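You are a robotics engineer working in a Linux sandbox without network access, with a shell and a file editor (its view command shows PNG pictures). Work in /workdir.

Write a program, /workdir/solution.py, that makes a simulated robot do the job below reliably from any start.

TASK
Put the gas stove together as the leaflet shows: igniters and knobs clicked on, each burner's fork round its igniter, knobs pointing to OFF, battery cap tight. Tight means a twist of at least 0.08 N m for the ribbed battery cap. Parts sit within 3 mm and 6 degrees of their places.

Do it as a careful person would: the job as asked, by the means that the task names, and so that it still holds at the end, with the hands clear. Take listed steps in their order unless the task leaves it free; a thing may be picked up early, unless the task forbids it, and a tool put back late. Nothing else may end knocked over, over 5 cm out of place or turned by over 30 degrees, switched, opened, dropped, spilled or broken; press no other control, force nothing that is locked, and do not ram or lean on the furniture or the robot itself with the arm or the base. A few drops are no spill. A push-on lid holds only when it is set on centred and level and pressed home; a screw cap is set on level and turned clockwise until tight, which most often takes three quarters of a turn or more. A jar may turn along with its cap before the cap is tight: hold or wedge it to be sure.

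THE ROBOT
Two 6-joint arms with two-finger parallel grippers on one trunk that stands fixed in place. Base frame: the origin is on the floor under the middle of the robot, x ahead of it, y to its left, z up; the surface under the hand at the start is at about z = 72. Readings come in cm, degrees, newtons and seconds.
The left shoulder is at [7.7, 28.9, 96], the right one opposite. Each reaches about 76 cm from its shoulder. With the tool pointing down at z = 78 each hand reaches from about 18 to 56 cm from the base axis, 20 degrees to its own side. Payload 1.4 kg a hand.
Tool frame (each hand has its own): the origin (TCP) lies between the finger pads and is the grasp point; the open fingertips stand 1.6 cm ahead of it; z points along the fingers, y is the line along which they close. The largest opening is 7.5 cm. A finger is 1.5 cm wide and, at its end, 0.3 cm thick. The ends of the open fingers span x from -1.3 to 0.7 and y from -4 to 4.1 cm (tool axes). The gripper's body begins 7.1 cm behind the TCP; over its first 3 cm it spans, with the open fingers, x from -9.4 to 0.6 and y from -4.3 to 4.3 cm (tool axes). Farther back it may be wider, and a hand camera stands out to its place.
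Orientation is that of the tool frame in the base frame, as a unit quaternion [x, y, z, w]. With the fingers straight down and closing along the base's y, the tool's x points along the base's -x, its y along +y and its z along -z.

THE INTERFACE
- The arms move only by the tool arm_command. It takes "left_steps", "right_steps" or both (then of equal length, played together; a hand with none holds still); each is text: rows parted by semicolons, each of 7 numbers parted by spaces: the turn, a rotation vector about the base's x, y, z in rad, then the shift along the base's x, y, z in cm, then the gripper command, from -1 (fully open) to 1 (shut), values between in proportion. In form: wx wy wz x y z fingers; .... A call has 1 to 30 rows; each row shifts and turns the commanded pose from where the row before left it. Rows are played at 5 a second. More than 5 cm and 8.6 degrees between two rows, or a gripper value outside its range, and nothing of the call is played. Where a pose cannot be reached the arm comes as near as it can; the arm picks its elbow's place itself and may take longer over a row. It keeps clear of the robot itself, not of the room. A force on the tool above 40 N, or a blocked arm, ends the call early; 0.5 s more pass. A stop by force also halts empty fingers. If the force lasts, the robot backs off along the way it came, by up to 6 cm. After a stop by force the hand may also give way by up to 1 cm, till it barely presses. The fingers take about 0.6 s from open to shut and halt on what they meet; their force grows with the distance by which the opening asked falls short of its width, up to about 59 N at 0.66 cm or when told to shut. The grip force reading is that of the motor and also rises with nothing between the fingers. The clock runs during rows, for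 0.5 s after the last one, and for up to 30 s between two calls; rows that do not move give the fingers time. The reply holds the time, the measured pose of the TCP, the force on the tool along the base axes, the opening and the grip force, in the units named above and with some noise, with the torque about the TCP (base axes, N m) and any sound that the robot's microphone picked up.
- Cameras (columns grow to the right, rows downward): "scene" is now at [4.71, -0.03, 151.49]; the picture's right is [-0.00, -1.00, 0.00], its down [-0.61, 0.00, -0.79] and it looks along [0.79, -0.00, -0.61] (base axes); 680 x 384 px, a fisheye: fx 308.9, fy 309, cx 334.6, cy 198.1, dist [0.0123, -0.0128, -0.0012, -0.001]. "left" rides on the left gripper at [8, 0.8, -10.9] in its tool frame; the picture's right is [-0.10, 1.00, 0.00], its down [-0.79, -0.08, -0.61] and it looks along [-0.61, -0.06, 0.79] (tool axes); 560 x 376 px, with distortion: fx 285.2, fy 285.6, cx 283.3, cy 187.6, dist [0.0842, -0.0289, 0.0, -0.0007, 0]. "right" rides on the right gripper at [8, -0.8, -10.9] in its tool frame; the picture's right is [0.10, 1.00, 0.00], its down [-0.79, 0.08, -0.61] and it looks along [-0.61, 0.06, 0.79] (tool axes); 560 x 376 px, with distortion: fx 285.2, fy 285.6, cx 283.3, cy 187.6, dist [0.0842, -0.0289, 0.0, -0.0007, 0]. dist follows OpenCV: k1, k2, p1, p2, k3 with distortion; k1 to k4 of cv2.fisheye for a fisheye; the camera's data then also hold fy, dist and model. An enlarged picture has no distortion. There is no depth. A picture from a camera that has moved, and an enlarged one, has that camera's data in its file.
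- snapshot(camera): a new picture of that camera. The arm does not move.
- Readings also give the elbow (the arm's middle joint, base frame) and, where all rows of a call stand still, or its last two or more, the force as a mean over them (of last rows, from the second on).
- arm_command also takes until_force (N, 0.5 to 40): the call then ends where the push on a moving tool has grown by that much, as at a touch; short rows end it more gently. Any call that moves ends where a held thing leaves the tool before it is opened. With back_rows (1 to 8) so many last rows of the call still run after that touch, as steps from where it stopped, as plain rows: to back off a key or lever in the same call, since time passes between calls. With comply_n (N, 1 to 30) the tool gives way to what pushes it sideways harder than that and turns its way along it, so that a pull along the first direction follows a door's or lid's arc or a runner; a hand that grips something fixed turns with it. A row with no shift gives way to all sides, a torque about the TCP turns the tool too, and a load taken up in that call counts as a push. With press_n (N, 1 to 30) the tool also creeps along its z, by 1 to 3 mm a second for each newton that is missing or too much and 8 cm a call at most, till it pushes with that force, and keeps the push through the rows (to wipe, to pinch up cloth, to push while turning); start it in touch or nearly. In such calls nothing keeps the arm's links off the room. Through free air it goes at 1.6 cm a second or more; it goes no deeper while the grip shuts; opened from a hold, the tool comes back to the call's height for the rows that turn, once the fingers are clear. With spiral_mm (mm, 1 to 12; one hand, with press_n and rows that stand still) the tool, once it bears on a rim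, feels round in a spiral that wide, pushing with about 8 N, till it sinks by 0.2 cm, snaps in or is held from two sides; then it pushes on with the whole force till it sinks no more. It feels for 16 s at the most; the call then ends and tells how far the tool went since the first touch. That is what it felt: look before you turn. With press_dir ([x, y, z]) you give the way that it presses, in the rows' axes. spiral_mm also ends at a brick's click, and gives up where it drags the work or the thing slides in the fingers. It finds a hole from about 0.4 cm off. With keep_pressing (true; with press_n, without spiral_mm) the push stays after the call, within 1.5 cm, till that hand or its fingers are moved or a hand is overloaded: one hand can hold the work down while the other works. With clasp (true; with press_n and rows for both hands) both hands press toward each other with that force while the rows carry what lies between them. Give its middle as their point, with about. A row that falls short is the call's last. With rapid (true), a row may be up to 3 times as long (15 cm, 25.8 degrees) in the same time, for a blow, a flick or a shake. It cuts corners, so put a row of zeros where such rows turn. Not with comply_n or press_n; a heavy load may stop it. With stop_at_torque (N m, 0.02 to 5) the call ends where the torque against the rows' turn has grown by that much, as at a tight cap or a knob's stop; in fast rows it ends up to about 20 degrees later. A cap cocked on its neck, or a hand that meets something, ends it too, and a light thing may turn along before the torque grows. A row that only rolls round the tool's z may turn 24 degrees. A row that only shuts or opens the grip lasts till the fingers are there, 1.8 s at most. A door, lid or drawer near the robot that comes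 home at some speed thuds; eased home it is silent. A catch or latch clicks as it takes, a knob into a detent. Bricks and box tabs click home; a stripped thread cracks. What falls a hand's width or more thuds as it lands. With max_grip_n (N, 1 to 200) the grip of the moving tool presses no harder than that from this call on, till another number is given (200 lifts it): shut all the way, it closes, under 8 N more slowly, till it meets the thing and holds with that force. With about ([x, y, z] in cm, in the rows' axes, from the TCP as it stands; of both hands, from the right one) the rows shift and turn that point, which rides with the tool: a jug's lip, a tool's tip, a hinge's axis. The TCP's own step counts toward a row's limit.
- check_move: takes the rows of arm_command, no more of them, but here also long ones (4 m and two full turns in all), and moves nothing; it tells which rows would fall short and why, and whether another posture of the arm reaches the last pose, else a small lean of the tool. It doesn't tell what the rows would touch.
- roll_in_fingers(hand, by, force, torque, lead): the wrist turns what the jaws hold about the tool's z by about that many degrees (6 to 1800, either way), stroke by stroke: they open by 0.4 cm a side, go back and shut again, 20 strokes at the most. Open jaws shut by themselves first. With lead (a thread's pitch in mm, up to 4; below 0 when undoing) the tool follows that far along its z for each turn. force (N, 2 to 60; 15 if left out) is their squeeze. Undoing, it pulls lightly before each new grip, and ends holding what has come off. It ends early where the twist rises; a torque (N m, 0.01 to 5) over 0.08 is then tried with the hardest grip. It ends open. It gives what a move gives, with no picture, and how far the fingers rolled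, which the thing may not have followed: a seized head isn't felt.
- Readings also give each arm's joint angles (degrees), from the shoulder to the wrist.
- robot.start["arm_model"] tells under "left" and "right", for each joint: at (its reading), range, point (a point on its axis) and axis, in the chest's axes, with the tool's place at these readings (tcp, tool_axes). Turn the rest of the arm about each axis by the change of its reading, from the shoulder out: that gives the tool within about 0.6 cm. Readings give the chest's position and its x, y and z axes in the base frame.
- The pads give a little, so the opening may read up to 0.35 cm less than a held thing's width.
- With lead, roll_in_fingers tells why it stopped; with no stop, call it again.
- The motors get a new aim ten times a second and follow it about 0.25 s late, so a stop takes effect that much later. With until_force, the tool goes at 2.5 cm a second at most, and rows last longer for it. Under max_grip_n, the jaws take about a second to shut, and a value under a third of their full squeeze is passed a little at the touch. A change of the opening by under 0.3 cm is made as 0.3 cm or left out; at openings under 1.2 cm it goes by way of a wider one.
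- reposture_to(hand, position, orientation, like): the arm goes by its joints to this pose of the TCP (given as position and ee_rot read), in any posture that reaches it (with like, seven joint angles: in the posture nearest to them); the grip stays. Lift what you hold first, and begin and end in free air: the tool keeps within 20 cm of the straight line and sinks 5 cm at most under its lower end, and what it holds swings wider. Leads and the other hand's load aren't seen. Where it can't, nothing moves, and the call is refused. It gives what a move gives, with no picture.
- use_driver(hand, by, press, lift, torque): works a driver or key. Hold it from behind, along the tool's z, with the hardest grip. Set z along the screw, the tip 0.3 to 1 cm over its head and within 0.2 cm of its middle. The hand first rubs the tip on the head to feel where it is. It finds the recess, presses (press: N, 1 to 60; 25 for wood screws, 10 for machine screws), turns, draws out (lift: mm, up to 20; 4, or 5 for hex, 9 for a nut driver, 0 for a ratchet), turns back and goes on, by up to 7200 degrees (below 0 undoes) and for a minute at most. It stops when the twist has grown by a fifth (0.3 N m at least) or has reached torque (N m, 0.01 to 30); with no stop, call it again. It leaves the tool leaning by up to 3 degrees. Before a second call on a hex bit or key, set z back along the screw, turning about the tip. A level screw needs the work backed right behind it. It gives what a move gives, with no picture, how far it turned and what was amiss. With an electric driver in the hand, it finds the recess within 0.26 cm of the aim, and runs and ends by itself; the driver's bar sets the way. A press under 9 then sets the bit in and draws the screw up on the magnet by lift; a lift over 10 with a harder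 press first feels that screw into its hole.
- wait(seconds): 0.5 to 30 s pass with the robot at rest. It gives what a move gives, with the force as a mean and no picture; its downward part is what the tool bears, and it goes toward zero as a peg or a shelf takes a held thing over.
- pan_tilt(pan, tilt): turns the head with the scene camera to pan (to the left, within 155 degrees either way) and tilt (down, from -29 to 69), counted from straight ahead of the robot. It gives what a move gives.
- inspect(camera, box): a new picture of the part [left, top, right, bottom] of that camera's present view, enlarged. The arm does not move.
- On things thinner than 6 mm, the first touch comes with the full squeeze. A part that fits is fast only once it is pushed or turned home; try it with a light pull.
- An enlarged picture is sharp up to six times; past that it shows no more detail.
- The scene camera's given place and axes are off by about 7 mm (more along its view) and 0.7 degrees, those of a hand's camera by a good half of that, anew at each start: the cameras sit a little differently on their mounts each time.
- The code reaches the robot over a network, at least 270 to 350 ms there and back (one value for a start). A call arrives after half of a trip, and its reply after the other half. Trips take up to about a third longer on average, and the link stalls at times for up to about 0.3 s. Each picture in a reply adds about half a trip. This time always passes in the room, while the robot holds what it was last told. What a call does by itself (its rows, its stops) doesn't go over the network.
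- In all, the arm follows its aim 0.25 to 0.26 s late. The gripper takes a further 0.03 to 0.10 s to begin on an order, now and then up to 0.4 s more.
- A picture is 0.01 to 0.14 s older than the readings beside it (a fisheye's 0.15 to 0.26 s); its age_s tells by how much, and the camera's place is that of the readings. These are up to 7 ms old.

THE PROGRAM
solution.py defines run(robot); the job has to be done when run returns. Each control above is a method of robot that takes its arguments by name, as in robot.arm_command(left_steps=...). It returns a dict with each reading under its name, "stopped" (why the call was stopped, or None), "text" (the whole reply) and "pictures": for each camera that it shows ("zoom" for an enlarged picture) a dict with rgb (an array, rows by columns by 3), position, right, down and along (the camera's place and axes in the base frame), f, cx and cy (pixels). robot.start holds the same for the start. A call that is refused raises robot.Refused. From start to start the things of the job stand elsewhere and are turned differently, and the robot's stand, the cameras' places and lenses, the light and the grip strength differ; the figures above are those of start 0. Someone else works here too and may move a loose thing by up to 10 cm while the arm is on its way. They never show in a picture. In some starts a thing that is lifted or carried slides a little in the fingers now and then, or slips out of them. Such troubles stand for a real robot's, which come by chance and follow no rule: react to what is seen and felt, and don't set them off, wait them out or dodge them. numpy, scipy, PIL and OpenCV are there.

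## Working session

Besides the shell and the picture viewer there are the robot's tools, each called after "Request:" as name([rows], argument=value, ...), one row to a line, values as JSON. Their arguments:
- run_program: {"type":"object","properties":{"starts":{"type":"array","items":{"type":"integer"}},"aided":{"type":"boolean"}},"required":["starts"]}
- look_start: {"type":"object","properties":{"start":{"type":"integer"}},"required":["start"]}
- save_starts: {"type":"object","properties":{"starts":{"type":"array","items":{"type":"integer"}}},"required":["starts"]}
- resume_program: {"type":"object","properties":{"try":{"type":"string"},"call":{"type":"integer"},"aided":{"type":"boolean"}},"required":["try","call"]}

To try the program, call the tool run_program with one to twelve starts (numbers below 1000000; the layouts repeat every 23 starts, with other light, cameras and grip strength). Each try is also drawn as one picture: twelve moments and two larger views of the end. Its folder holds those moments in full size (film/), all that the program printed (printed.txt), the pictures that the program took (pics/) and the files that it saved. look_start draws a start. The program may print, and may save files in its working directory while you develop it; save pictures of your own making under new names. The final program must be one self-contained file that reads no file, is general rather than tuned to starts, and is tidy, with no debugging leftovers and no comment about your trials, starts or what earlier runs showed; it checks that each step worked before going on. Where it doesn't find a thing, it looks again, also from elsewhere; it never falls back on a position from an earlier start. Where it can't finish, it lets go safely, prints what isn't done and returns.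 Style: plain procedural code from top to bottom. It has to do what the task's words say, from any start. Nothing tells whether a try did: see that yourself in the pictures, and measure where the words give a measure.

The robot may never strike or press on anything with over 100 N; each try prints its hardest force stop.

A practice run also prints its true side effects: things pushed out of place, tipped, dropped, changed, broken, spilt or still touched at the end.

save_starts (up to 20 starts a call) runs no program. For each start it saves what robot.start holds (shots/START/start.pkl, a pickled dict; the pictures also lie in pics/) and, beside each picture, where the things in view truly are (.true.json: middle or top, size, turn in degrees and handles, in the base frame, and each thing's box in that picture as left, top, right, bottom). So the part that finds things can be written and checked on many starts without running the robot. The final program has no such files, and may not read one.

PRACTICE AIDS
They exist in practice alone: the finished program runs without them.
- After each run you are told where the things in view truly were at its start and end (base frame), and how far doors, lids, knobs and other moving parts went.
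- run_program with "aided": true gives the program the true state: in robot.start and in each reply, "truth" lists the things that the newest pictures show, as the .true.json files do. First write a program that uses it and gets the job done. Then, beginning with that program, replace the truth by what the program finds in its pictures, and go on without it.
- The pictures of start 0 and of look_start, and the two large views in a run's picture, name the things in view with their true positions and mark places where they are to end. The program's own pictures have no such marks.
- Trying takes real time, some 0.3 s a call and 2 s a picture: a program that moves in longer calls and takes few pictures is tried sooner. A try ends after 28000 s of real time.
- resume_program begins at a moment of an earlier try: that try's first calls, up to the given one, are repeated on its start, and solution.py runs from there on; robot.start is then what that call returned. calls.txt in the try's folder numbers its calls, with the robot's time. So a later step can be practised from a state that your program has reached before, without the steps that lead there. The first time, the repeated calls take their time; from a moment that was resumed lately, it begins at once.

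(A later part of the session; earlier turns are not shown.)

```bash
cd /workdir; cat src/f_arm.py src/g_see.py
```

```text
# ---------------------------------------------------------------- arms

UPPER_ARM, FOREARM, WRIST_LINK, ELBOW_BEND = 26.4, 25.225, 7.4, 13.77
WRIST = np.array([-4.4, 0, -16.63])
LOWEST, HIGHEST = np.array([-148, -88, 16, -84, 2, -118]), np.array([173, 118, 175, 84, 178, 118])
PARKED = np.array([-85., 0, 97, 82, 90, 0])
PLATFORM = np.array([16.3, 41.5, 83.5])
# Per joint: stiffness in N cm a radian, how far it trails a moving command, and how far it sags.
STIFFNESS = 100 * np.array([80, 80, 80, 13, 13, 13])
LAG, SAG = np.array([.4, 1.45, .8, 1., .8, .78]), np.array([0, .33, .15, 0, 0, 0])
SHOULDER = np.eye(6)[1]
# How a wrist joint answers a short pulse: the size at which it starts to move, and its share of the rest.
PULSE_START, PULSE_GAIN = np.array([1.35, 1.35, 1.1]), .4


def forward(side, q):
    """The tool's pose at these joint angles."""
    heading = turn(UP * -side * q[0])
    pitches = np.radians([q[1], q[1] + q[2] - ELBOW_BEND, q[1] + q[2] + q[3]])
    links = np.array([UPPER_ARM, FOREARM, WRIST_LINK])
    wrist = (6, 30 * side, 96) + heading @ (2 + links @ np.sin(pitches), 0, links @ np.cos(pitches))
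    R = heading @ Rotation.from_euler('YXZ', [q[1] + q[2] + q[3], side * (90 - q[4]), -side * q[5]], True).as_matrix()
    return frame(wrist - R @ WRIST, R)


def backward(side, T):
    """The joint angles for a pose of the tool, and the length of arm left to spare."""
    wrist = apply(T, WRIST) - (6, 30 * side, 96)
    heading = np.degrees(np.arctan2(wrist[1], wrist[0]))
    pitch, swing, roll = Rotation.from_matrix(turn(UP * -heading) @ T[:3, :3]).as_euler('YXZ', True)
    out = length(wrist[:2]) - 2 - WRIST_LINK * np.sin(np.radians(pitch))
    up = wrist[2] - WRIST_LINK * np.cos(np.radians(pitch))
    bend = np.arccos(np.clip((out ** 2 + up ** 2 - UPPER_ARM ** 2 - FOREARM ** 2) / (2 * UPPER_ARM * FOREARM), -1, 1))
    shoulder = np.degrees(np.arctan2(out, up) - np.arctan2(FOREARM * np.sin(bend), UPPER_ARM + FOREARM * np.cos(bend)))
    elbow = np.degrees(bend) + ELBOW_BEND
    q = np.array([-side * heading, shoulder, elbow, pitch % 360 - shoulder - elbow, 90 - side * swing, -side * roll])
    return q, UPPER_ARM + FOREARM - np.hypot(out, up)


def tool_pose(arm, q=None, errors=None):
    """Where the tool truly is at these readings, by the arm's calibrated errors."""
    q, errors = arm['q'] if q is None else q, arm['errors'] if errors is None else errors
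    sag = errors[18:] * (np.sin(np.radians([q[1], q[1] + q[2], q[1] + q[2] + q[3]])) - (.8, .8, .4))
    T = forward(arm['side'], q + errors[6:12] + np.r_[0, sag, 0, 0])
    return twist(errors[:6], np.array([55., 0, TABLE])) @ T @ twist(errors[12:18])


def angles_for(arm, T):
    """The readings at which the tool truly has this pose, and the length of arm left to spare."""
    read = T
    for _ in range(3):
        q, spare = backward(arm['side'], read)
        read = forward(arm['side'], q) @ inverse(tool_pose(arm, q)) @ T
    return backward(arm['side'], read)


def clear_of_body(T):
    """Whether the gripper and its camera keep the distance that the robot wants from its own platform and shoulders."""
    corners = [(x, y, z) for x in (-9.4, -4.4, .6) for y in (-6.5, 6.5) for z in (-4.6, -7.3, -10)]
    points = np.abs(apply(T, [(8, 0, -10.9), *corners]))
    gaps = length(np.maximum(points - PLATFORM, 0))
    return gaps[0] > 3.2 and gaps.min() > .7 and length(points[:, :2] - (6, 30)).min() > 9.6


def feasible(arm, q):
    """An arm that is folded tightly follows its commands badly, so that counts as a limit too."""
    return (q > LOWEST + 4).all() and (q < HIGHEST - 4).all() and q[2] < 154 and clear_of_body(forward(arm['side'], q))


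def can_reach(arm, T, margin):
    q, spare = angles_for(arm, T)
    return spare > margin and feasible(arm, q)


def heading(arm, point):
    return np.degrees(np.arctan2(point[1] - 30 * arm['side'], point[0] - 6))


def jacobian(arm, q, point):
    """Turn and shift of a point of the tool for a degree of each joint."""
    T = forward(arm['side'], q)
    return np.array([twist_of(forward(arm['side'], q + dq) @ inverse(T), apply(T, point)) for dq in .01 * np.eye(6)]).T * 100


def yielding(arm, q, force, point):
    """How far the commands must lie beyond the joints for this point of the tool to exert a force."""
    return np.degrees(np.degrees(jacobian(arm, q, point)[3:].T @ force) / STIFFNESS)


def take_readings(arm, reply):
    name = arm['name']
    T = frame(reply[name + '_position'], Rotation.from_quat(reply[name + '_ee_rot']).as_matrix())
    arm.update(read=T, q=backward(arm['side'], T)[0], width=reply[name + '_width'], stopped=reply.get('stopped'))
    if arm['held'] and 'snap' in str(reply.get('heard')):
        arm['held']['clicked'] = True
    arm.update(force=np.array(reply[name + '_wrist_force']), torque=np.array(reply[name + '_wrist_torque']))  # dev


def load_offset(arm, q):
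    held = arm['held']
    return yielding(arm, q, UP * held['weight'], held['in_hand'][:3, 3]) - SAG if held else -SAG


def bearing(arm):
    """The command that keeps the arm and its load where they are."""
    return forward(arm['side'], arm['q'] + load_offset(arm, arm['q']))


def renew_aim(arm, shift=np.zeros(3)):
    """Shift clear and give the arm a command that is known exactly, as it is not for either arm after a stop."""
    robot, name, shift = arm['robot'], arm['name'], shift + (bearing(arm) - arm['read'])[:3, 3]
    shift -= turn(UP * heading(arm, arm['read'][:3, 3]))[:, 0] * np.clip(1 - backward(arm['side'], frame(shift) @ arm['read'])[1], 0, 2)
    rows = [' '.join(f'{value:.4f}' for value in (0, 0, 0, *shift * share, arm['grip'])) for share in (0, 0, .25, .25, .25, .25)]
    take_readings(arm, robot.arm_command(**{name + '_steps': ';'.join(rows)}))
    T = bearing(arm)
    try:
        take_readings(arm, robot.reposture_to(hand=name, position=list(T[:3, 3]),
                                              orientation=list(Rotation.from_matrix(T[:3, :3]).as_quat())))
        arm['unsure'].discard(name)
    except robot.Refused as refusal:
        print(f'The {name} arm keeps its old command: {refusal}')
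    arm.update(aim=T, aim_q=backward(arm['side'], T)[0])


def play(arm, commands, **options):
    """Command these joint angles, a row each, with rows in between where a step is too long."""
    rows = []
    for goal in commands:
        start, goal = arm['aim_q'], np.clip(goal, LOWEST, HIGHEST)
        for count in range(1, 99):
            poses = [arm['aim']] + [forward(arm['side'], q) for q in np.linspace(start, goal, count + 1)[1:]]
            steps = np.array([twist_of(b @ inverse(a), a[:3, 3]) for a, b in zip(poses, poses[1:])])
            if length(steps[:, :3]).max() < 8.4 and length(steps[:, 3:]).max() < 4.8:
                break
        rows += [' '.join(f'{value:.6f}' for value in (*np.radians(step[:3]), *step[3:], arm['grip'])) for step in steps]
        arm.update(aim=poses[-1], aim_q=goal)
    for first in range(0, len(rows), 30):
        reply = arm['robot'].arm_command(**{arm['name'] + '_steps': ';'.join(rows[first:first + 30])}, **options)
        take_readings(arm, reply)
        if reply['stopped']:
            note('STOP', reply['stopped'])  # dev
            arm.update(aim=arm['read'], aim_q=arm['q'])
            arm['unsure'].update(SIDE)
            raise Setback(reply['stopped'])


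def lead(change):
    """What a command must add to a change of the joints to make up for their friction."""
    return LAG * np.clip(change / .3, -1, 1)


def glide(arm, waypoints, speed=4., force=np.zeros(3), point=np.zeros(3), **options):
    """Move through these joint angles at about `speed` cm a row, against a force that grows on the way."""
    path = [arm['q']]
    for goal in waypoints:
        a, b = forward(arm['side'], path[-1]), forward(arm['side'], goal)
        way = max(length(b[:3, 3] - a[:3, 3]), np.abs(goal - path[-1]).max() * .6)
        path += list(np.linspace(path[-1], goal, int(way / speed) + 2)[1:])
    leads = [lead(path[min(k + 3, len(path) - 1)] - path[max(k - 3, 0)]) for k in range(1, len(path))]
    push = yielding(arm, path[-1], force, point)
    commands = [q + leads[k] + load_offset(arm, q) + push * (k + 1) / len(leads) for k, q in enumerate(path[1:])]
    # An arm that rests far from its command counts as blocked, so under a heavy load the lead is taken off in time.
    far = length((forward(arm['side'], commands[-1]) - forward(arm['side'], path[-1]))[:3, 3]) > 6
    play(arm, commands + [commands[-1], commands[-1] - far * leads[-1]], **options)
    note('glide', arm['name'], reach_of(arm), leads[-1], arm['q'] - path[-1], level=4)  # dev


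def straight(arm, T):
    """Joint angles along the straight line from where the tool is to a pose."""
    here = tool_pose(arm)
    change = twist_of(T @ inverse(here), here[:3, 3])
    count = int(max(length(change[3:]) / 3, length(change[:3]) / 8)) + 1
    return [angles_for(arm, twist(change * (k + 1) / count, here[:3, 3]) @ here)[0] for k in range(count)]


def raised(T, rise):
    return frame(UP * rise) @ T


def drawn_in(arm, T):
    """Joint angles for a pose, brought nearer if the arm would be almost straight, where it moves unsurely."""
    outward = turn(UP * heading(arm, T[:3, 3]))[:, 0]
    return angles_for(arm, frame(-outward * max(1.5 - angles_for(arm, T)[1], 0)) @ T)[0]


def level_way(arm, start, end):
    """Joint angles that swing the tool round the shoulder from one pose to another and keep its load level."""
    swing = lambda angle: twist(np.r_[0, 0, angle, 0, 0, 0], np.array([6., 30 * arm['side'], 0]))
    a, b = heading(arm, start[:3, 3]), heading(arm, end[:3, 3])
    first = swing(-a) @ start
    short = twist_of(swing(-b) @ end @ inverse(first), first[:3, 3])
    long = np.r_[short[:3] * (1 - 360 / (length(short[:3]) + 1e-6)), short[3:]]
    shares = np.linspace(0, 1, int(max(abs(b - a), length(short[:3]), 2 * length(short[3:])) / 12) + 2)
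    ways = [[drawn_in(arm, swing(a + (b - a) * t) @ twist(change * t, first[:3, 3]) @ first) for t in shares]
            for change in ([short, long] if length(short[:3]) > 120 else [short])]
    return min(ways, key=lambda way: np.abs(np.diff(way, axis=0)).sum())[1:-1]


def follow(arm, way):
    """Glide along a way and see that the arm arrives. Where it had to give way, its command is no longer known."""
    glide(arm, way)
    if np.abs(arm['q'] - way[-1]).max() > 4.5:
        note('ASTRAY', arm['q'] - way[-1], level=0)  # dev
        renew_aim(arm)
        glide(arm, way[-1:])
    if length((arm['read'] - forward(arm['side'], way[-1]))[:3, 3]) > 3:
        raise Setback(f"the {arm['name']} arm does not get where it is sent")


def travel(arm, T):
    """Go to a pose: straight up, across at a height that clears everything, and straight down."""
    if arm['name'] in arm['unsure']:
        renew_aim(arm)
    here = tool_pose(arm)
    level = TABLE + TOP + 8.5 + (max(arm['held']['depth'], 1.6) if arm['held'] else 1.6)
    if length(T[:2, 3] - here[:2, 3]) < 2.5 and length(turn_of(T[:3, :3] @ here[:3, :3].T)) < 12:
        return follow(arm, straight(arm, T))
    up, down = ([raised(pose, rise) for rise in np.arange(0, max(level - pose[2, 3], 0) + 2.5, 3)] for pose in (here, T))
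    across = level_way(arm, up[-1], down[-1]) if arm['held'] else []
    follow(arm, [drawn_in(arm, pose) for pose in up[1:]] + across + [drawn_in(arm, pose) for pose in down[::-1]])


def park(arm):
    if np.abs(arm['q'] - PARKED).max() > 10:
        if arm['name'] in arm['unsure']:
            renew_aim(arm)
        here = tool_pose(arm)
        way = [drawn_in(arm, raised(here, rise)) for rise in np.arange(3, TABLE + 20 - here[2, 3], 3)]
        follow(arm, way + [np.r_[(2 * arm['q'][0] + PARKED[0]) / 3, PARKED[1:]], PARKED])


def make_room(job, arm=None):
    """Park every arm but this one."""
    for other in job['arms'].values():
        if other is not arm:
            park(other)


def pulse(arm, change):
    """Shift the wrist's joints by less than their friction allows a steady command to: by one short push each."""
    q, sense = arm['q'], ((change < 0).astype(int), np.arange(3))
    rest = q + load_offset(arm, q)
    push = np.sign(change) * (arm['pulse'][sense] + np.abs(change) / PULSE_GAIN)
    play(arm, [rest, rest + np.r_[0, 0, 0, push * min(1, 8 / length(push))], rest])
    moved = (arm['q'] - q)[3:] + (np.sum((arm['q'] - q)[1:3]), 0, 0)
    short = (change - moved) * np.sign(change) / PULSE_GAIN
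    arm['pulse'][sense] += np.clip(.6 * short + .15 * (np.abs(moved) < .06), -.6, .6) * (change != 0)
    arm['pulse'] = np.clip(arm['pulse'], PULSE_START - 1, PULSE_START + 1.2)
    note('pulse', change, moved, level=3)  # dev
    return moved


def poise(arm, T, point):
    """Go to where the shoulder alone can lower a point of the tool to where the pose T has it."""
    q = angles_for(arm, T)[0]
    glide(arm, straight(arm, tool_pose(arm, q + SHOULDER * .9 / jacobian(arm, q, point)[5, 1])), 2)
    height = apply(tool_pose(arm), point)[2] - apply(T, point)[2]
    if height < .4:
        lower_by_shoulder(arm, height - .9, point, 0.)


def settle(arm, T, point, sideways, turning=99., along=None, pulses=9):
    """Aim a point of the tool, by pulses of the wrist, so that lowering the shoulder (or else a move along
    the given direction) brings it to where the pose T has it. Gives the miss that is left."""
    stuck = 0
    for _ in range(pulses):
        here, J = tool_pose(arm), jacobian(arm, arm['q'], point)
        miss = twist_of(T @ inverse(here), apply(here, point))
        way = J[:, 1] if along is None else np.r_[0, 0, 0, along]
        off = length(np.cross(miss[3:], way[3:])) / length(way[3:])
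        first = 2 if abs(miss[2]) > turning else 3
        if off < sideways and first == 3 or stuck > 2:
            break
        change = np.zeros(3)
        change[:5 - first] = np.linalg.solve(np.c_[way, J[:, 3:8 - first]][first:], miss[first:])[1:]
        change *= (np.abs(change) * length(J[3:, 3:].T) > .5 * sideways) | (first == 2)
        if not change.any():
            break
        stuck = stuck + 1 if length(pulse(arm, change * min(1, 1.6 / np.abs(change).max()))) < .08 else 0
    note('settled', _, 'off', off, 'dz', miss[5], 'turn', miss[:3], level=2)  # dev
    return off


def lower_by_shoulder(arm, drop, point, force=1.5):
    """Lower a point of the tool while friction holds all other joints still. Gives how far it sank."""
    q, height = arm['q'], apply(tool_pose(arm), point)[2]
    change = SHOULDER * (np.sign(drop) * LAG[1] - drop / jacobian(arm, q, point)[5, 1]) + yielding(arm, q, -UP * force, point)
    play(arm, [q + load_offset(arm, q) + change * share for share in (.6, .85, 1, 1)])
    note('lower', drop, height - apply(tool_pose(arm), point)[2], force, reach_of(arm), level=3)  # dev
    return height - apply(tool_pose(arm), point)[2]


def touch_down(arm, drop, point):
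    """Lower a point of the tool until it rests on what is expected about that far below."""
    for expected in (max(drop, 0), 0):
        if lower_by_shoulder(arm, expected + .55, point) < expected + .3:
            return


def set_opening(arm, opening):
    arm['grip'] = round(float(np.clip(1 - opening / 3.75, -1, 1)), 4)


def open_to(arm, opening):
    """Open the fingers, with the arm left at rest where it is."""
    arm['held'] = None
    play(arm, [arm['q']])
    set_opening(arm, opening)
    play(arm, [arm['aim_q']] * 2)


def rise_clear(arm):
    """After a setback, take the hand up from where it is. Empty fingers open a little and draw back first."""
    if not arm['held']:
        set_opening(arm, max(arm['width'] + 1.2, 3.75 * (1 - arm['grip'])))
        renew_aim(arm, -2.5 * arm['read'][:3, 2])
    renew_aim(arm, UP * 4)


def squeeze(arm, force):
    arm['grip'] = 1
    play(arm, [arm['aim_q']], max_grip_n=force)
    play(arm, [arm['aim_q']] * 2)


# ---------------------------------------------------------------- looking

def new_arm(robot, name, unsure):
    """An arm's state. Its camera's true place on the gripper is found from the fingers in the first picture."""
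    doubt = spread(.8, .8, 1, 1.2, 1.2, 1.2, .5, .6, .6, 2, 1, 2, .3, .3, .3, .05, .05, .05, .7, .7, .7)
    arm = dict(name=name, side=SIDE[name], robot=robot, grip=-1, held=None, errors=np.zeros(len(doubt)), doubt=doubt,
               pulse=np.tile(PULSE_START, (2, 1)), unsure=unsure, views=0)
    take_readings(arm, robot.start)
    picture = read_picture(robot.start['pictures'][name])
    picture['pose'] = arm['given_mount'] = inverse(arm['read']) @ picture['pose']
    T, share, _ = fit_pose(picture, fingers_shape(arm['width']), np.eye(4), spread(.4, .4, .4, .3, .3, .3))
    note('fingers', name, share, twist_of(T))  # dev
    arm['mount'] = inverse(T) @ picture['pose']
    arm['lens'] = {key: picture[key] for key in ('focus', 'middle', 'dist', 'model', 'size')}
    return arm


def box_around(view, points, margin):
    """The box of a camera's view that holds these points."""
    pixels = project(view, points)
    size = min((pixels.max(0) - pixels.min(0)).max() + 2 * margin, view['size'].min())
    corner = np.clip((pixels.max(0) + pixels.min(0) - size) / 2, 0, view['size'] - size)
    return [int(value) for value in (*corner, *(corner + size))]


def hand_picture(arm, points=None, margin=25):
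    """A picture from the hand, enlarged round the points if there are any, with the fingers left out."""
    if points is None:
        data = arm['robot'].snapshot(camera=arm['name'])['pictures'][arm['name']]
    else:
        box = box_around(dict(arm['lens'], pose=tool_pose(arm) @ arm['mount']), points, margin)
        data = arm['robot'].inspect(camera=arm['name'], box=box)['pictures']['zoom']
    picture = read_picture(data)
    arm['q'] = backward(arm['side'], picture['pose'] @ inverse(arm['given_mount']))[0]
    picture['pose'] = tool_pose(arm) @ arm['mount']
    for piece in FINGER_PIECES:
        for side in (1, -1):
            corners = np.array([(x, side * (arm['width'] / 2 + y), z) for x, z, *span in piece for y in span])
            hide(picture, apply(tool_pose(arm), corners), int(1 + picture['focus'][0] / 190))
    return picture


def tool_rotation(yaw, tilt):
    """The tool pointing down and, by the tilt, forward along the yaw, with the fingers side by side."""
    return turn(UP * yaw) @ turn((0, 180 - tilt, 0))


def view_from(job, arm, T):
    """A picture from the hand at this pose, or None if it does not get there."""
    try:
        make_room(job, arm)
        travel(arm, T)
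        return hand_picture(arm)
    except Setback as trouble:
        print(f'Setback: {trouble}')
        note('SETBACK', trouble, level=0)  # dev
        rise_clear(arm)


def standing(job):
    """The shapes and poses of the parts that are already on the stove."""
    return [(SHAPES[kind], job['stove'] @ seat) for kind, seat in job['seated']]


def calibrate(job, arm):
    """Find the arm's errors from how the stove looks to its camera from several poses."""
    side = arm['side']
    for x, y, z, tilt, swing in ((14, -16, 19, 15, 0), (12, -6, 16, 35, 0), (3, -12, 15, 25, -15), (18, -13, 14, 5, -25),
                                 (8, -18, 13, 40, 20), (12, -2, 13, 35, 0)):
        point = apply(job['stove'], (-side * x, y, z))
        poses = [frame(point, tool_rotation(heading(arm, point) + side * swing, tilt + more))
                 for more in (*range(0, 56 - tilt, 5), -10, -20, -30)]
        poses = [T for T in poses if can_reach(arm, T, 2)]
        picture = poses and view_from(job, arm, poses[0])
        if not picture:
            continue
        pivot = tool_pose(arm)[:3, 3]
        H = np.array([twist_of(tool_pose(arm, errors=arm['errors'] + change) @ inverse(tool_pose(arm)), pivot)
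                      for change in -.01 * np.eye(len(arm['errors']))]).T * 100
        doubt = H @ arm['doubt'] @ H.T + spread(.12, .12, .15, .08, .08, .05)
        T, share, left = fit_pose(picture, SHAPES['stove'], job['stove'], doubt, standing(job), pivot)
        note('calibrate', share, twist_of(T @ inverse(job['stove']), pivot))  # dev
        keep('calibrate', picture, [('stove', T)])  # dev
        if share > .6:
            gain = arm['doubt'] @ H.T @ np.linalg.inv(doubt)
            arm['errors'] = arm['errors'] + gain @ twist_of(T @ inverse(job['stove']), pivot)
            arm['doubt'] = arm['doubt'] - gain @ (doubt - left) @ gain.T
            arm['views'] += 1
    note('errors', arm['errors'])  # dev


def ready_arms(job):
    return [arm for arm in job['arms'].values() if arm['views'] > 1]


def scene_pictures(job, stove):
    """Enlarged pictures from the head of a stove that stands about there, and of the table on both its sides."""
    job['robot'].pan_tilt(pan=float(np.degrees(np.arctan2(stove[1, 3], stove[0, 3]))), tilt=52)
    wide = read_picture(job['robot'].snapshot(camera='scene')['pictures']['scene'])
    boxes = [box_around(wide, apply(stove, [(x, -5, 1)]), 95) for x in (0, -38, 38)]
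    return [read_picture(job['robot'].inspect(camera='scene', box=box)['pictures']['zoom']) for box in boxes]


def survey(job):
    """Find the stove with the head's camera, and then the things whose places are not known."""
    for pan in (None, 0, 45, -45):
        guess = job['stove']
        if pan is not None:
            job['robot'].pan_tilt(pan=pan, tilt=52)
            guess = find_stove(read_picture(job['robot'].snapshot(camera='scene')['pictures']['scene']))
        if guess is None:
            continue
        pictures = scene_pictures(job, guess)
        T, share, _ = fit_pose(pictures[0], SHAPES['stove'], guess, spread(.8, .8, 3, 1.5, 1.5, 1), standing(job))
        note('scene', share, twist_of(T @ inverse(guess), guess[:3, 3]))  # dev
        if share > .5:
            break
    else:
        raise Setback('the stove is not to be seen')
    if job['stove'] is None or length(T[:2, 3] - job['stove'][:2, 3]) + abs(yaw_of(T) - yaw_of(job['stove'])) / 3 > .6:
        job['stove'] = upright((*T[:2, 3], TABLE), yaw_of(T))
    for picture in pictures:
        picture['pose'] = job['stove'] @ inverse(T) @ picture['pose']
    spot_lost(job, pictures, table_grid(job['stove'][:3, 3], 70, .45))


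def spot_lost(job, pictures, grid):
    for picture in pictures:
        hide(picture, apply(job['stove'], [(x, y, z) for x in (-20.3, 20.3) for y in (-13, 13) for z in (1, TOP)]), 1)
        hide(picture, [PLATFORM * (x, y, z) for x in (0, .5, 1) for y in np.linspace(-1, 1, 21) for z in (1, 1.07)], 1)
        for thing in job['things']:
            hide(picture, apply(thing['pose'], SHAPES[thing['kind']]['points']), 1)
    for thing in find_things(pictures, job['lost'], grid):
        job['lost'].remove(thing['kind'])
        job['things'].append(thing)
        if thing['kind'] == 'rack':
            job['things'] += [dict(kind=slot[0], pose=thing['pose'] @ frame(slot[1]), slot=slot) for slot in job['slots']]
    for picture in pictures: keep('survey', picture, [(t['kind'], t['pose']) for t in job['things']])  # dev
    note('lost', job['lost'])  # dev


def search_by_hand(job):
    """Look over the table, place by place, with the hands' cameras for things that the head does not see."""
    for x, y in ((30, 6), (-30, 6), (-30, -20), (-6, -22), (20, -22), (45, -15), (-48, -10)):
        spot = apply(job['stove'], (x, y, 0))
        views = [(abs(tilt - 10) + abs(swing) + length(spot[:2] - (6, 30 * arm['side'])) / 2, arm,
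                  frame(spot, tool_rotation(heading(arm, spot) + swing, tilt)) @ frame((4, 0, -22)))
                 for tilt in range(-30, 41, 10) for swing in (0, -40, 40) for arm in ready_arms(job) if job['lost']]
        views = [(cost, arm, T) for cost, arm, T in views if (T @ arm['mount'])[0, 3] > PLATFORM[0] and can_reach(arm, T, 2)]
        picture = views and view_from(job, *min(views, key=lambda view: view[0])[1:])
        if picture:
            spot_lost(job, [picture], table_grid(spot, 28, .4))


def lose(job, thing):
    """Forget where a thing was. What stands in the rack is found again with the rack."""
    racked = 'slot' in thing
    job['things'] = [other for other in job['things']
                     if other is not thing and not (racked and ('slot' in other or other['kind'] == 'rack'))]
    job['lost'].append('rack' if racked else thing['kind'])
    job['stale'] = True


def outline_of(job):
    """The hull of everything that stands on the table, within which there surely is table."""
    things = [dict(kind='stove', pose=job['stove'])] + job['things']
    points = np.vstack([apply(thing['pose'], SHAPES[thing['kind']]['points']) for thing in things])
    return cv2.convexHull(points[:, :2].astype(np.float32))
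```

```bash
cd /workdir; cat src/h_plan.py src/z_run.py
```

```text
# ---------------------------------------------------------------- choosing grasps

PAD, NIBS = np.array([-.1, 0, 1.05]), np.array([(.6, 0, 1.6), (-.86, 0, 1.5)])
TILTS = [*range(0, 46, 5), 48, 51, 54, 56, 58, 60, -6, -12, -17, -23, -30]
EASY, BLOCKED = 80, 200


def grasp(kind, part, yaw, tilt, side=1):
    """The tool's pose in a part's frame. A drip ring is pinched across its sloping flange, from one side."""
    R = tool_rotation(yaw, tilt)
    if kind == 'drip ring':
        R = turn(UP * yaw) @ turn((-52 * side, 0, 0)) @ tool_rotation(0, 0)
        return frame(turn(UP * yaw) @ (0, 6.5 * side, 1.34) - R @ PAD, R)
    back = 3.4 if kind == 'pan support' else .09 * max(tilt - 50, 0)
    return frame((*(turn(UP * yaw) @ (-back, 0, 0) - R @ PAD)[:2], part['tip'] - (NIBS @ R[2]).min()), R)


def grasp_yaws(kind, part, radial):
    """The directions, in a part's frame, from which it can be taken by an arm that comes from the radial one."""
    if kind == 'drip ring':
        return np.arange(0, 360, 10)
    fixed = {'knob': (90, 270), 'pan support': (45, 135, 225, 315)} if part['tip'] else {}
    return [yaw for yaw in fixed.get(kind, radial + np.arange(-60, 61, 10))
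            if abs(wrap(yaw - radial)) < 110 and not (kind.endswith('head') and abs(wrap(yaw, 180)) < 40)]


def obstacles(job, skip=None):
    """What the gripper must keep clear of, as boxes with round corners: pose, half sizes, radius, height."""
    stove = job['stove']
    found = [(stove, (20, 12.6), .4, TOP), (stove @ frame((22, 6.5, 0)), (1.2, 0), .5, 3.5)]
    found += [(stove @ frame((x, PANEL_Y, 0)), (0, 0), 1., TOP + 1.9) for x in (-BURNER_X, 0, BURNER_X)]
    placed = [(kind, stove @ seat) for kind, seat in job['seated']]
    for kind, T in placed + [(thing['kind'], thing['pose']) for thing in job['things'] if thing is not skip]:
        size = ((12.5, 2), 0) if kind == 'rack' else ((0, 0), SHAPES[kind]['radius'])
        found.append((T, *size, SHAPES[kind]['height']))
    return found


def clearance(boxes, points):
    """For each point, its distance from the nearest box."""
    gaps = [np.full(len(points), 99.)]
    for T, half, radius, height in boxes:
        local = apply(inverse(T), points)
        beside = length(np.maximum(np.abs(local[:, :2]) - half, 0)) - radius
        gaps.append(np.hypot(np.maximum(beside, 0), np.maximum(local[:, 2] - height, 0)))
    return np.min(gaps, 0)


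def finger_points(opening, tips):
    """Points all over the outer faces of the fingers."""
    corners = np.array([(-.86, .32, 1.5), (.48, .32, 1.58), (.48, .8, -1.1), (-4.4, 1.9, -2.5), (.48, 1.65, -3),
                        (-9.4, 2.5, -6.8), (.6, 2.5, -8)])[0 if tips else 2:] + (0, opening / 2, 0)
    points = np.vstack([np.linspace(a, b, 6) for k, a in enumerate(corners) for b in corners[k + 1:k + 5]])
    return np.vstack([points, points * (1, -1, 1)])


def posture_cost(arm, T, fingers, ground, boxes, margin):
    """How awkward a pose of the tool is: the wrist's swing, an arm with less than the margin to spare,
    and nearness to things other than the ground."""
    q, spare = angles_for(arm, T)
    if spare < margin - 1.2 or not feasible(arm, q):
        return np.inf
    camera = apply(T, [arm['mount'][:3, 3], arm['mount'][:3, 3] + (-1, 0, -2.5)])
    higher = [box for box in boxes if box[0][2, 3] + box[3] > ground + .1]
    gap = min(clearance(boxes, camera).min() - 1.9, camera[:, 2].min() - TABLE - 1.3, clearance(higher, apply(T, fingers)).min())
    strain = abs(q[4] - 90) / 2 + abs(q[5]) / 12 + 30 * max(margin - spare, 0) + max(q[2] - 140, 0) + max(abs(q[3]) - 62, 0)
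    return strain + 25 * max(1 - gap, 0) ** 2 + BLOCKED * (gap < .15)


def end_yaws(kind, free, yaw, radial):
    """The turns about its axis that a part may have at its goal. The fingers must miss the sockets round a well."""
    if kind == 'drip ring':
        return [quarter + aside - yaw for quarter in range(0, 360, 90) for aside in (-20, -10, 0, 10, 20)]
    return radial - yaw + np.arange(-60, 61, 10) if free else np.arange(0, 360, SHAPES[kind]['period'])


def plan_move(job, thing, part, goals, wish=None):
    """The cheapest way to take a thing to one of the goals, with its last pose in the stove's frame.
    With a wish, the goals are only places on the way, where the thing is to come as near to that pose as it can."""
    kind, period = thing['kind'], SHAPES[thing['kind']]['period']
    best, boxes, fetch = dict(cost=np.inf), obstacles(job, thing), wish is not None
    opened, shut = finger_points(min(part['width'] + part['play'], 7.5), True), finger_points(part['width'] + 1, fetch)
    ways = [(0, 1), (0, -1)] if kind == 'drip ring' else [(tilt, 1) for tilt in TILTS if tilt <= part['steep']]
    for tilt, side in ways:
        for arm in ready_arms(job) if abs(tilt) < best['cost'] else ():
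            yaws = grasp_yaws(kind, part, heading(arm, thing['pose'][:3, 3]) - yaw_of(thing['pose']))
            picks = [(abs(tilt) + posture_cost(arm, thing['pose'] @ grasp(kind, part, yaw, tilt, side), opened,
                                               thing['pose'][2, 3], boxes, 2), yaw) for yaw in yaws]
            for cost, yaw in sorted(picks)[:None if period else 1]:
                G = grasp(kind, part, yaw, tilt, side)
                ends = [goal @ upright((0, 0, 0), extra) for goal in goals if cost < best['cost']
                        for extra in end_yaws(kind, fetch or not period, yaw, heading(arm, goal[:3, 3]) - yaw_of(goal))]
                for end in ends:
                    total = cost + (shortfall(end, wish, period) if fetch else 0)
                    if total < best['cost']:
                        total += posture_cost(arm, raised(end @ G, part['stop']), shut, end[2, 3], boxes,
                                              4 if kind == 'battery cap' and not fetch else 2.2)
                    if total < best['cost']:
                        best = dict(cost=total, thing=thing, part=part, arm=arm, grasp=G, fetch=fetch,
                                    end=inverse(job['stove']) @ end)
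    return best


def shortfall(T, wish, period):
    return length(T[:3, 3] - wish[:3, 3]) / 2 + (abs(wrap(yaw_of(T) - yaw_of(wish), period)) * .7 if period else 0)


def free_places(job, thing, near, shun=None):
    """Some places to stand a thing on: on the stove's panel, and on the table within the outline of the first layout."""
    radius, boxes = SHAPES[thing['kind']]['radius'], obstacles(job, thing)
    grid = table_grid(job['stove'][:3, 3], 60, 2.)
    grid = grid[clearance(boxes, grid) > radius + (4 if radius < 4 else 1.5)]
    grid = grid[[cv2.pointPolygonTest(job['outline'], tuple(point[:2]), True) > radius for point in grid]]
    grid = grid[length(grid - shun) > radius + 18] if shun is not None else grid
    places = []
    for point in grid[np.argsort(length(grid - near))]:
        if len(places) < 4 and all(length(point - place) > 6 for place in places):
            places.append(point)
    panel = apply(job['stove'], [(x, -9.5, TOP) for x in (-16.3, -4.7, 4.7, 16.3)])
    places += list(panel[clearance(boxes[1:], panel) > radius + .8]) if radius < 3 and shun is None else []
    return [upright(place) for place in places]


def plan_drag(job, thing):
    """The easiest way to pull a thing nearer with the back of a finger pressed on its top, as far over it as may be:
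    the hand, laid on its side, reaches farther like that than for a grip."""
    shape, place, boxes = SHAPES[thing['kind']], thing['pose'][:3, 3], obstacles(job, thing)
    hand = np.vstack([finger_points(0, True), list(product((-9.4, -6, -2.7, .6), (-4.3, 4.3), (-7.1, -10)))])
    plans = []
    for arm, tilt, side, swing, short in product(ready_arms(job), range(50, 75, 4), (1, -1), (5, 17, 30), (0, .5, 1, 1.4, 1.8, 2.2)):
        ahead = heading(arm, place) - side * swing
        R = tool_rotation(ahead, tilt) @ turn(UP * 90 * side)
        nib = place + turn(UP * ahead) @ (shape['radius'] + .3 - short, 0, shape['height'] - .15 * (not short))
        T = frame(nib - R @ (-.2, -.32 * side, 1.55), R)
        start = tilt + 12 * short * (2 + short) + posture_cost(arm, T, hand, TABLE, boxes, 2.1)
        for aside in (0, -20, 20, -40, 40) if start < BLOCKED + 100 else ():
            pull = turn(UP * (ahead + aside)) @ (-5, 0, 0)
            room = clearance(boxes, place + np.outer((.3, .65, 1), pull)).min() - shape['radius']
            cost = start + abs(aside) / 2 + posture_cost(arm, frame(pull) @ T, hand, TABLE, boxes, 2.1) + 10 * max(2.5 - room, 0)
            plans.append(dict(cost=cost / 1.3 + BLOCKED * (room < .3), thing=thing, arm=arm, pull=pull, fetch=True,
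                              part=handling(0, shape['height'], play=0, rests=True), grasp=inverse(thing['pose']) @ T))
    return min([dict(cost=np.inf)] + plans, key=lambda plan: plan['cost'])


def candidates(job, kind):
    return [thing for thing in job['things'] if thing['kind'] == kind]


def next_move(job, kind, goal, detours):
    """Take the nearest such part to the goal if that is easy, or if there have been enough detours;
    else bring it nearer or turn it; else clear away what hinders both."""
    if not candidates(job, kind):
        raise Setback(f'no {kind} is to be seen')
    thing = min(candidates(job, kind), key=lambda thing: length(thing['pose'][:3, 3] - goal[:3, 3]))
    far = SHAPES[kind]['radius'] < 3 and length(np.abs(thing['pose'][:2, 3]) - (6, 30)) > 64

    def options(job):
        direct = plan_move(job, thing, HANDLING[thing['kind']], [goal])
        if direct['cost'] < (EASY if detours < 2 else BLOCKED if detours < 4 else np.inf) or thing['kind'] not in FETCHING:
            return direct
        fetch = plan_move(job, thing, FETCHING[thing['kind']], free_places(job, thing, goal[:3, 3]), goal)
        sure = fetch['cost'] < BLOCKED and can_reach(fetch['arm'], thing['pose'] @ fetch['grasp'], 1.7)
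        if far and not sure:
            drag = plan_drag(job, thing)
            fetch = drag if drag['cost'] < BLOCKED else fetch
        return fetch if fetch['cost'] < BLOCKED else direct

    plan = options(job)
    for other in sorted(job['things'], key=lambda other: length(other['pose'][:3, 3] - thing['pose'][:3, 3]))[1:5]:
        if plan['cost'] >= BLOCKED and other['kind'] in FETCHING and detours < 4:
            if options(dict(job, things=[kept for kept in job['things'] if kept is not other]))['cost'] < BLOCKED:
                wish = upright(other['pose'][:3, 3], yaw_of(job['stove']))
                places = free_places(job, other, wish[:3, 3], thing['pose'][:3, 3])
                plan = min(plan, plan_move(job, other, FETCHING[other['kind']], places, wish), key=lambda plan: plan['cost'])
    if plan['cost'] == np.inf:
        lose(job, thing)
        raise Setback(f"the {thing['kind']} is out of reach")
    note('plan', plan['thing']['kind'], plan['fetch'], plan['cost'], plan['arm']['name'], 180 - lean_of(plan['grasp']))  # dev
    return plan
# ---------------------------------------------------------------- the job

def steps():
    """The leaflet's steps in order: the part, and the side of the stove that it goes on."""
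    sized = lambda part: [('large ' + part, -1), ('small ' + part, 1)]
    both = lambda part: [(part, -1), (part, 1)]
    return (both('igniter') + both('mixer tube') + both('drip ring') + sized('burner head') + sized('flame ring')
            + sized('burner cap') + both('bezel') + [('battery', 0)] + both('knob') + [('battery cap', 0)] + both('pan support'))


def look_again(job):
    """Find what has gone from its place: with the head, and then from elsewhere with the hands."""
    job['stale'] = False
    make_room(job)
    survey(job)
    if not any(arm['held'] for arm in job['arms'].values()):
        search_by_hand(job)


def back_off(job, arm):
    """Rise clear after a setback. A part that has slipped out is first looked for where it was taken."""
    held = arm['held']
    if held and not holds(arm, held):
        job['things'].append(held['thing'])
        job['slots'] += [held['thing']['slot']] if 'slot' in held['thing'] else []
        arm['held'] = None
    rise_clear(arm)


def fit_part(job, kind, side):
    """Bring a part to its seat, by way of other places if need be, and try again after a setback.
    Tells whether it sits there."""
    plan, detours, searches = None, 0, 0
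    for _ in range(14):
        try:
            holding = plan and plan['arm']['held']
            if job['stale'] or not (holding or candidates(job, kind)):
                searches += 1
                if searches > 3:
                    break
                look_again(job)
            if not holding:
                plan = None
                plan = next_move(job, kind, job['stove'] @ seat_of(kind, side), detours)
                if not come_over(job, plan):
                    continue
                if 'pull' in plan:
                    drag(job, plan)
                    detours += 1
                    continue
                take(job, plan)
            if plan['fetch']:
                set_down(job, plan['arm'], job['stove'] @ plan['end'])
                detours += 1
                checkpoint(job, 'fetched')  # dev
                continue
            DEV['seat'] = plan['end']  # dev
            seated = put(job, plan['arm'], plan['end'])
            job['seated'] += [(kind, plan['end'])] * int(seated)
            return seated
        except Setback as trouble:
            print(f'Setback: {trouble}')
            note('SETBACK', trouble, level=0)  # dev
            if plan:
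                keep('setback', hand_picture(plan['arm']), [])  # dev
                back_off(job, plan['arm'])
            if DEV['n'] > 1100: break  # dev
    return False


def begin(job):
    """Find the stove and the parts, and calibrate both arms."""
    make_room(job)
    survey(job)
    for arm in job['arms'].values():
        calibrate(job, arm)
    search_by_hand(job)
    job['outline'] = outline_of(job)


def stand_down(job):
    """Put down whatever is still held, and take the hands clear."""
    for arm in job['arms'].values():
        for _ in range(3):
            try:
                if arm['held']:
                    set_down(job, arm, arm['held']['thing']['pose'])
                park(arm)
                break
            except Setback as trouble:
                print(f'Setback: {trouble}')
                back_off(job, arm)


def run(robot):
    robot = Proxy(robot)  # dev
    unsure = set(SIDE)
    job = dict(robot=robot, arms={name: new_arm(robot, name, unsure) for name in SIDE}, stove=None, things=[],
               seated=[], lost=list(ON_TABLE), slots=list(IN_RACK), stale=False)
    if RESUME: job = restore(robot)  # dev
    try:
        begin(job)
        for kind, side in steps():
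            if not wanted_step(job, kind, side): continue  # dev
            if not fit_part(job, kind, side):
                break
    except (Setback, robot.Refused) as trouble:
        print(f'Stopped: {trouble}')
    checkpoint(job, 'end')  # dev
    stand_down(job)
    for kind, side in steps()[len(job['seated']):]:
        print(f"Not done: the {kind} {('in the middle', 'on the right', 'on the left')[side]}")
```

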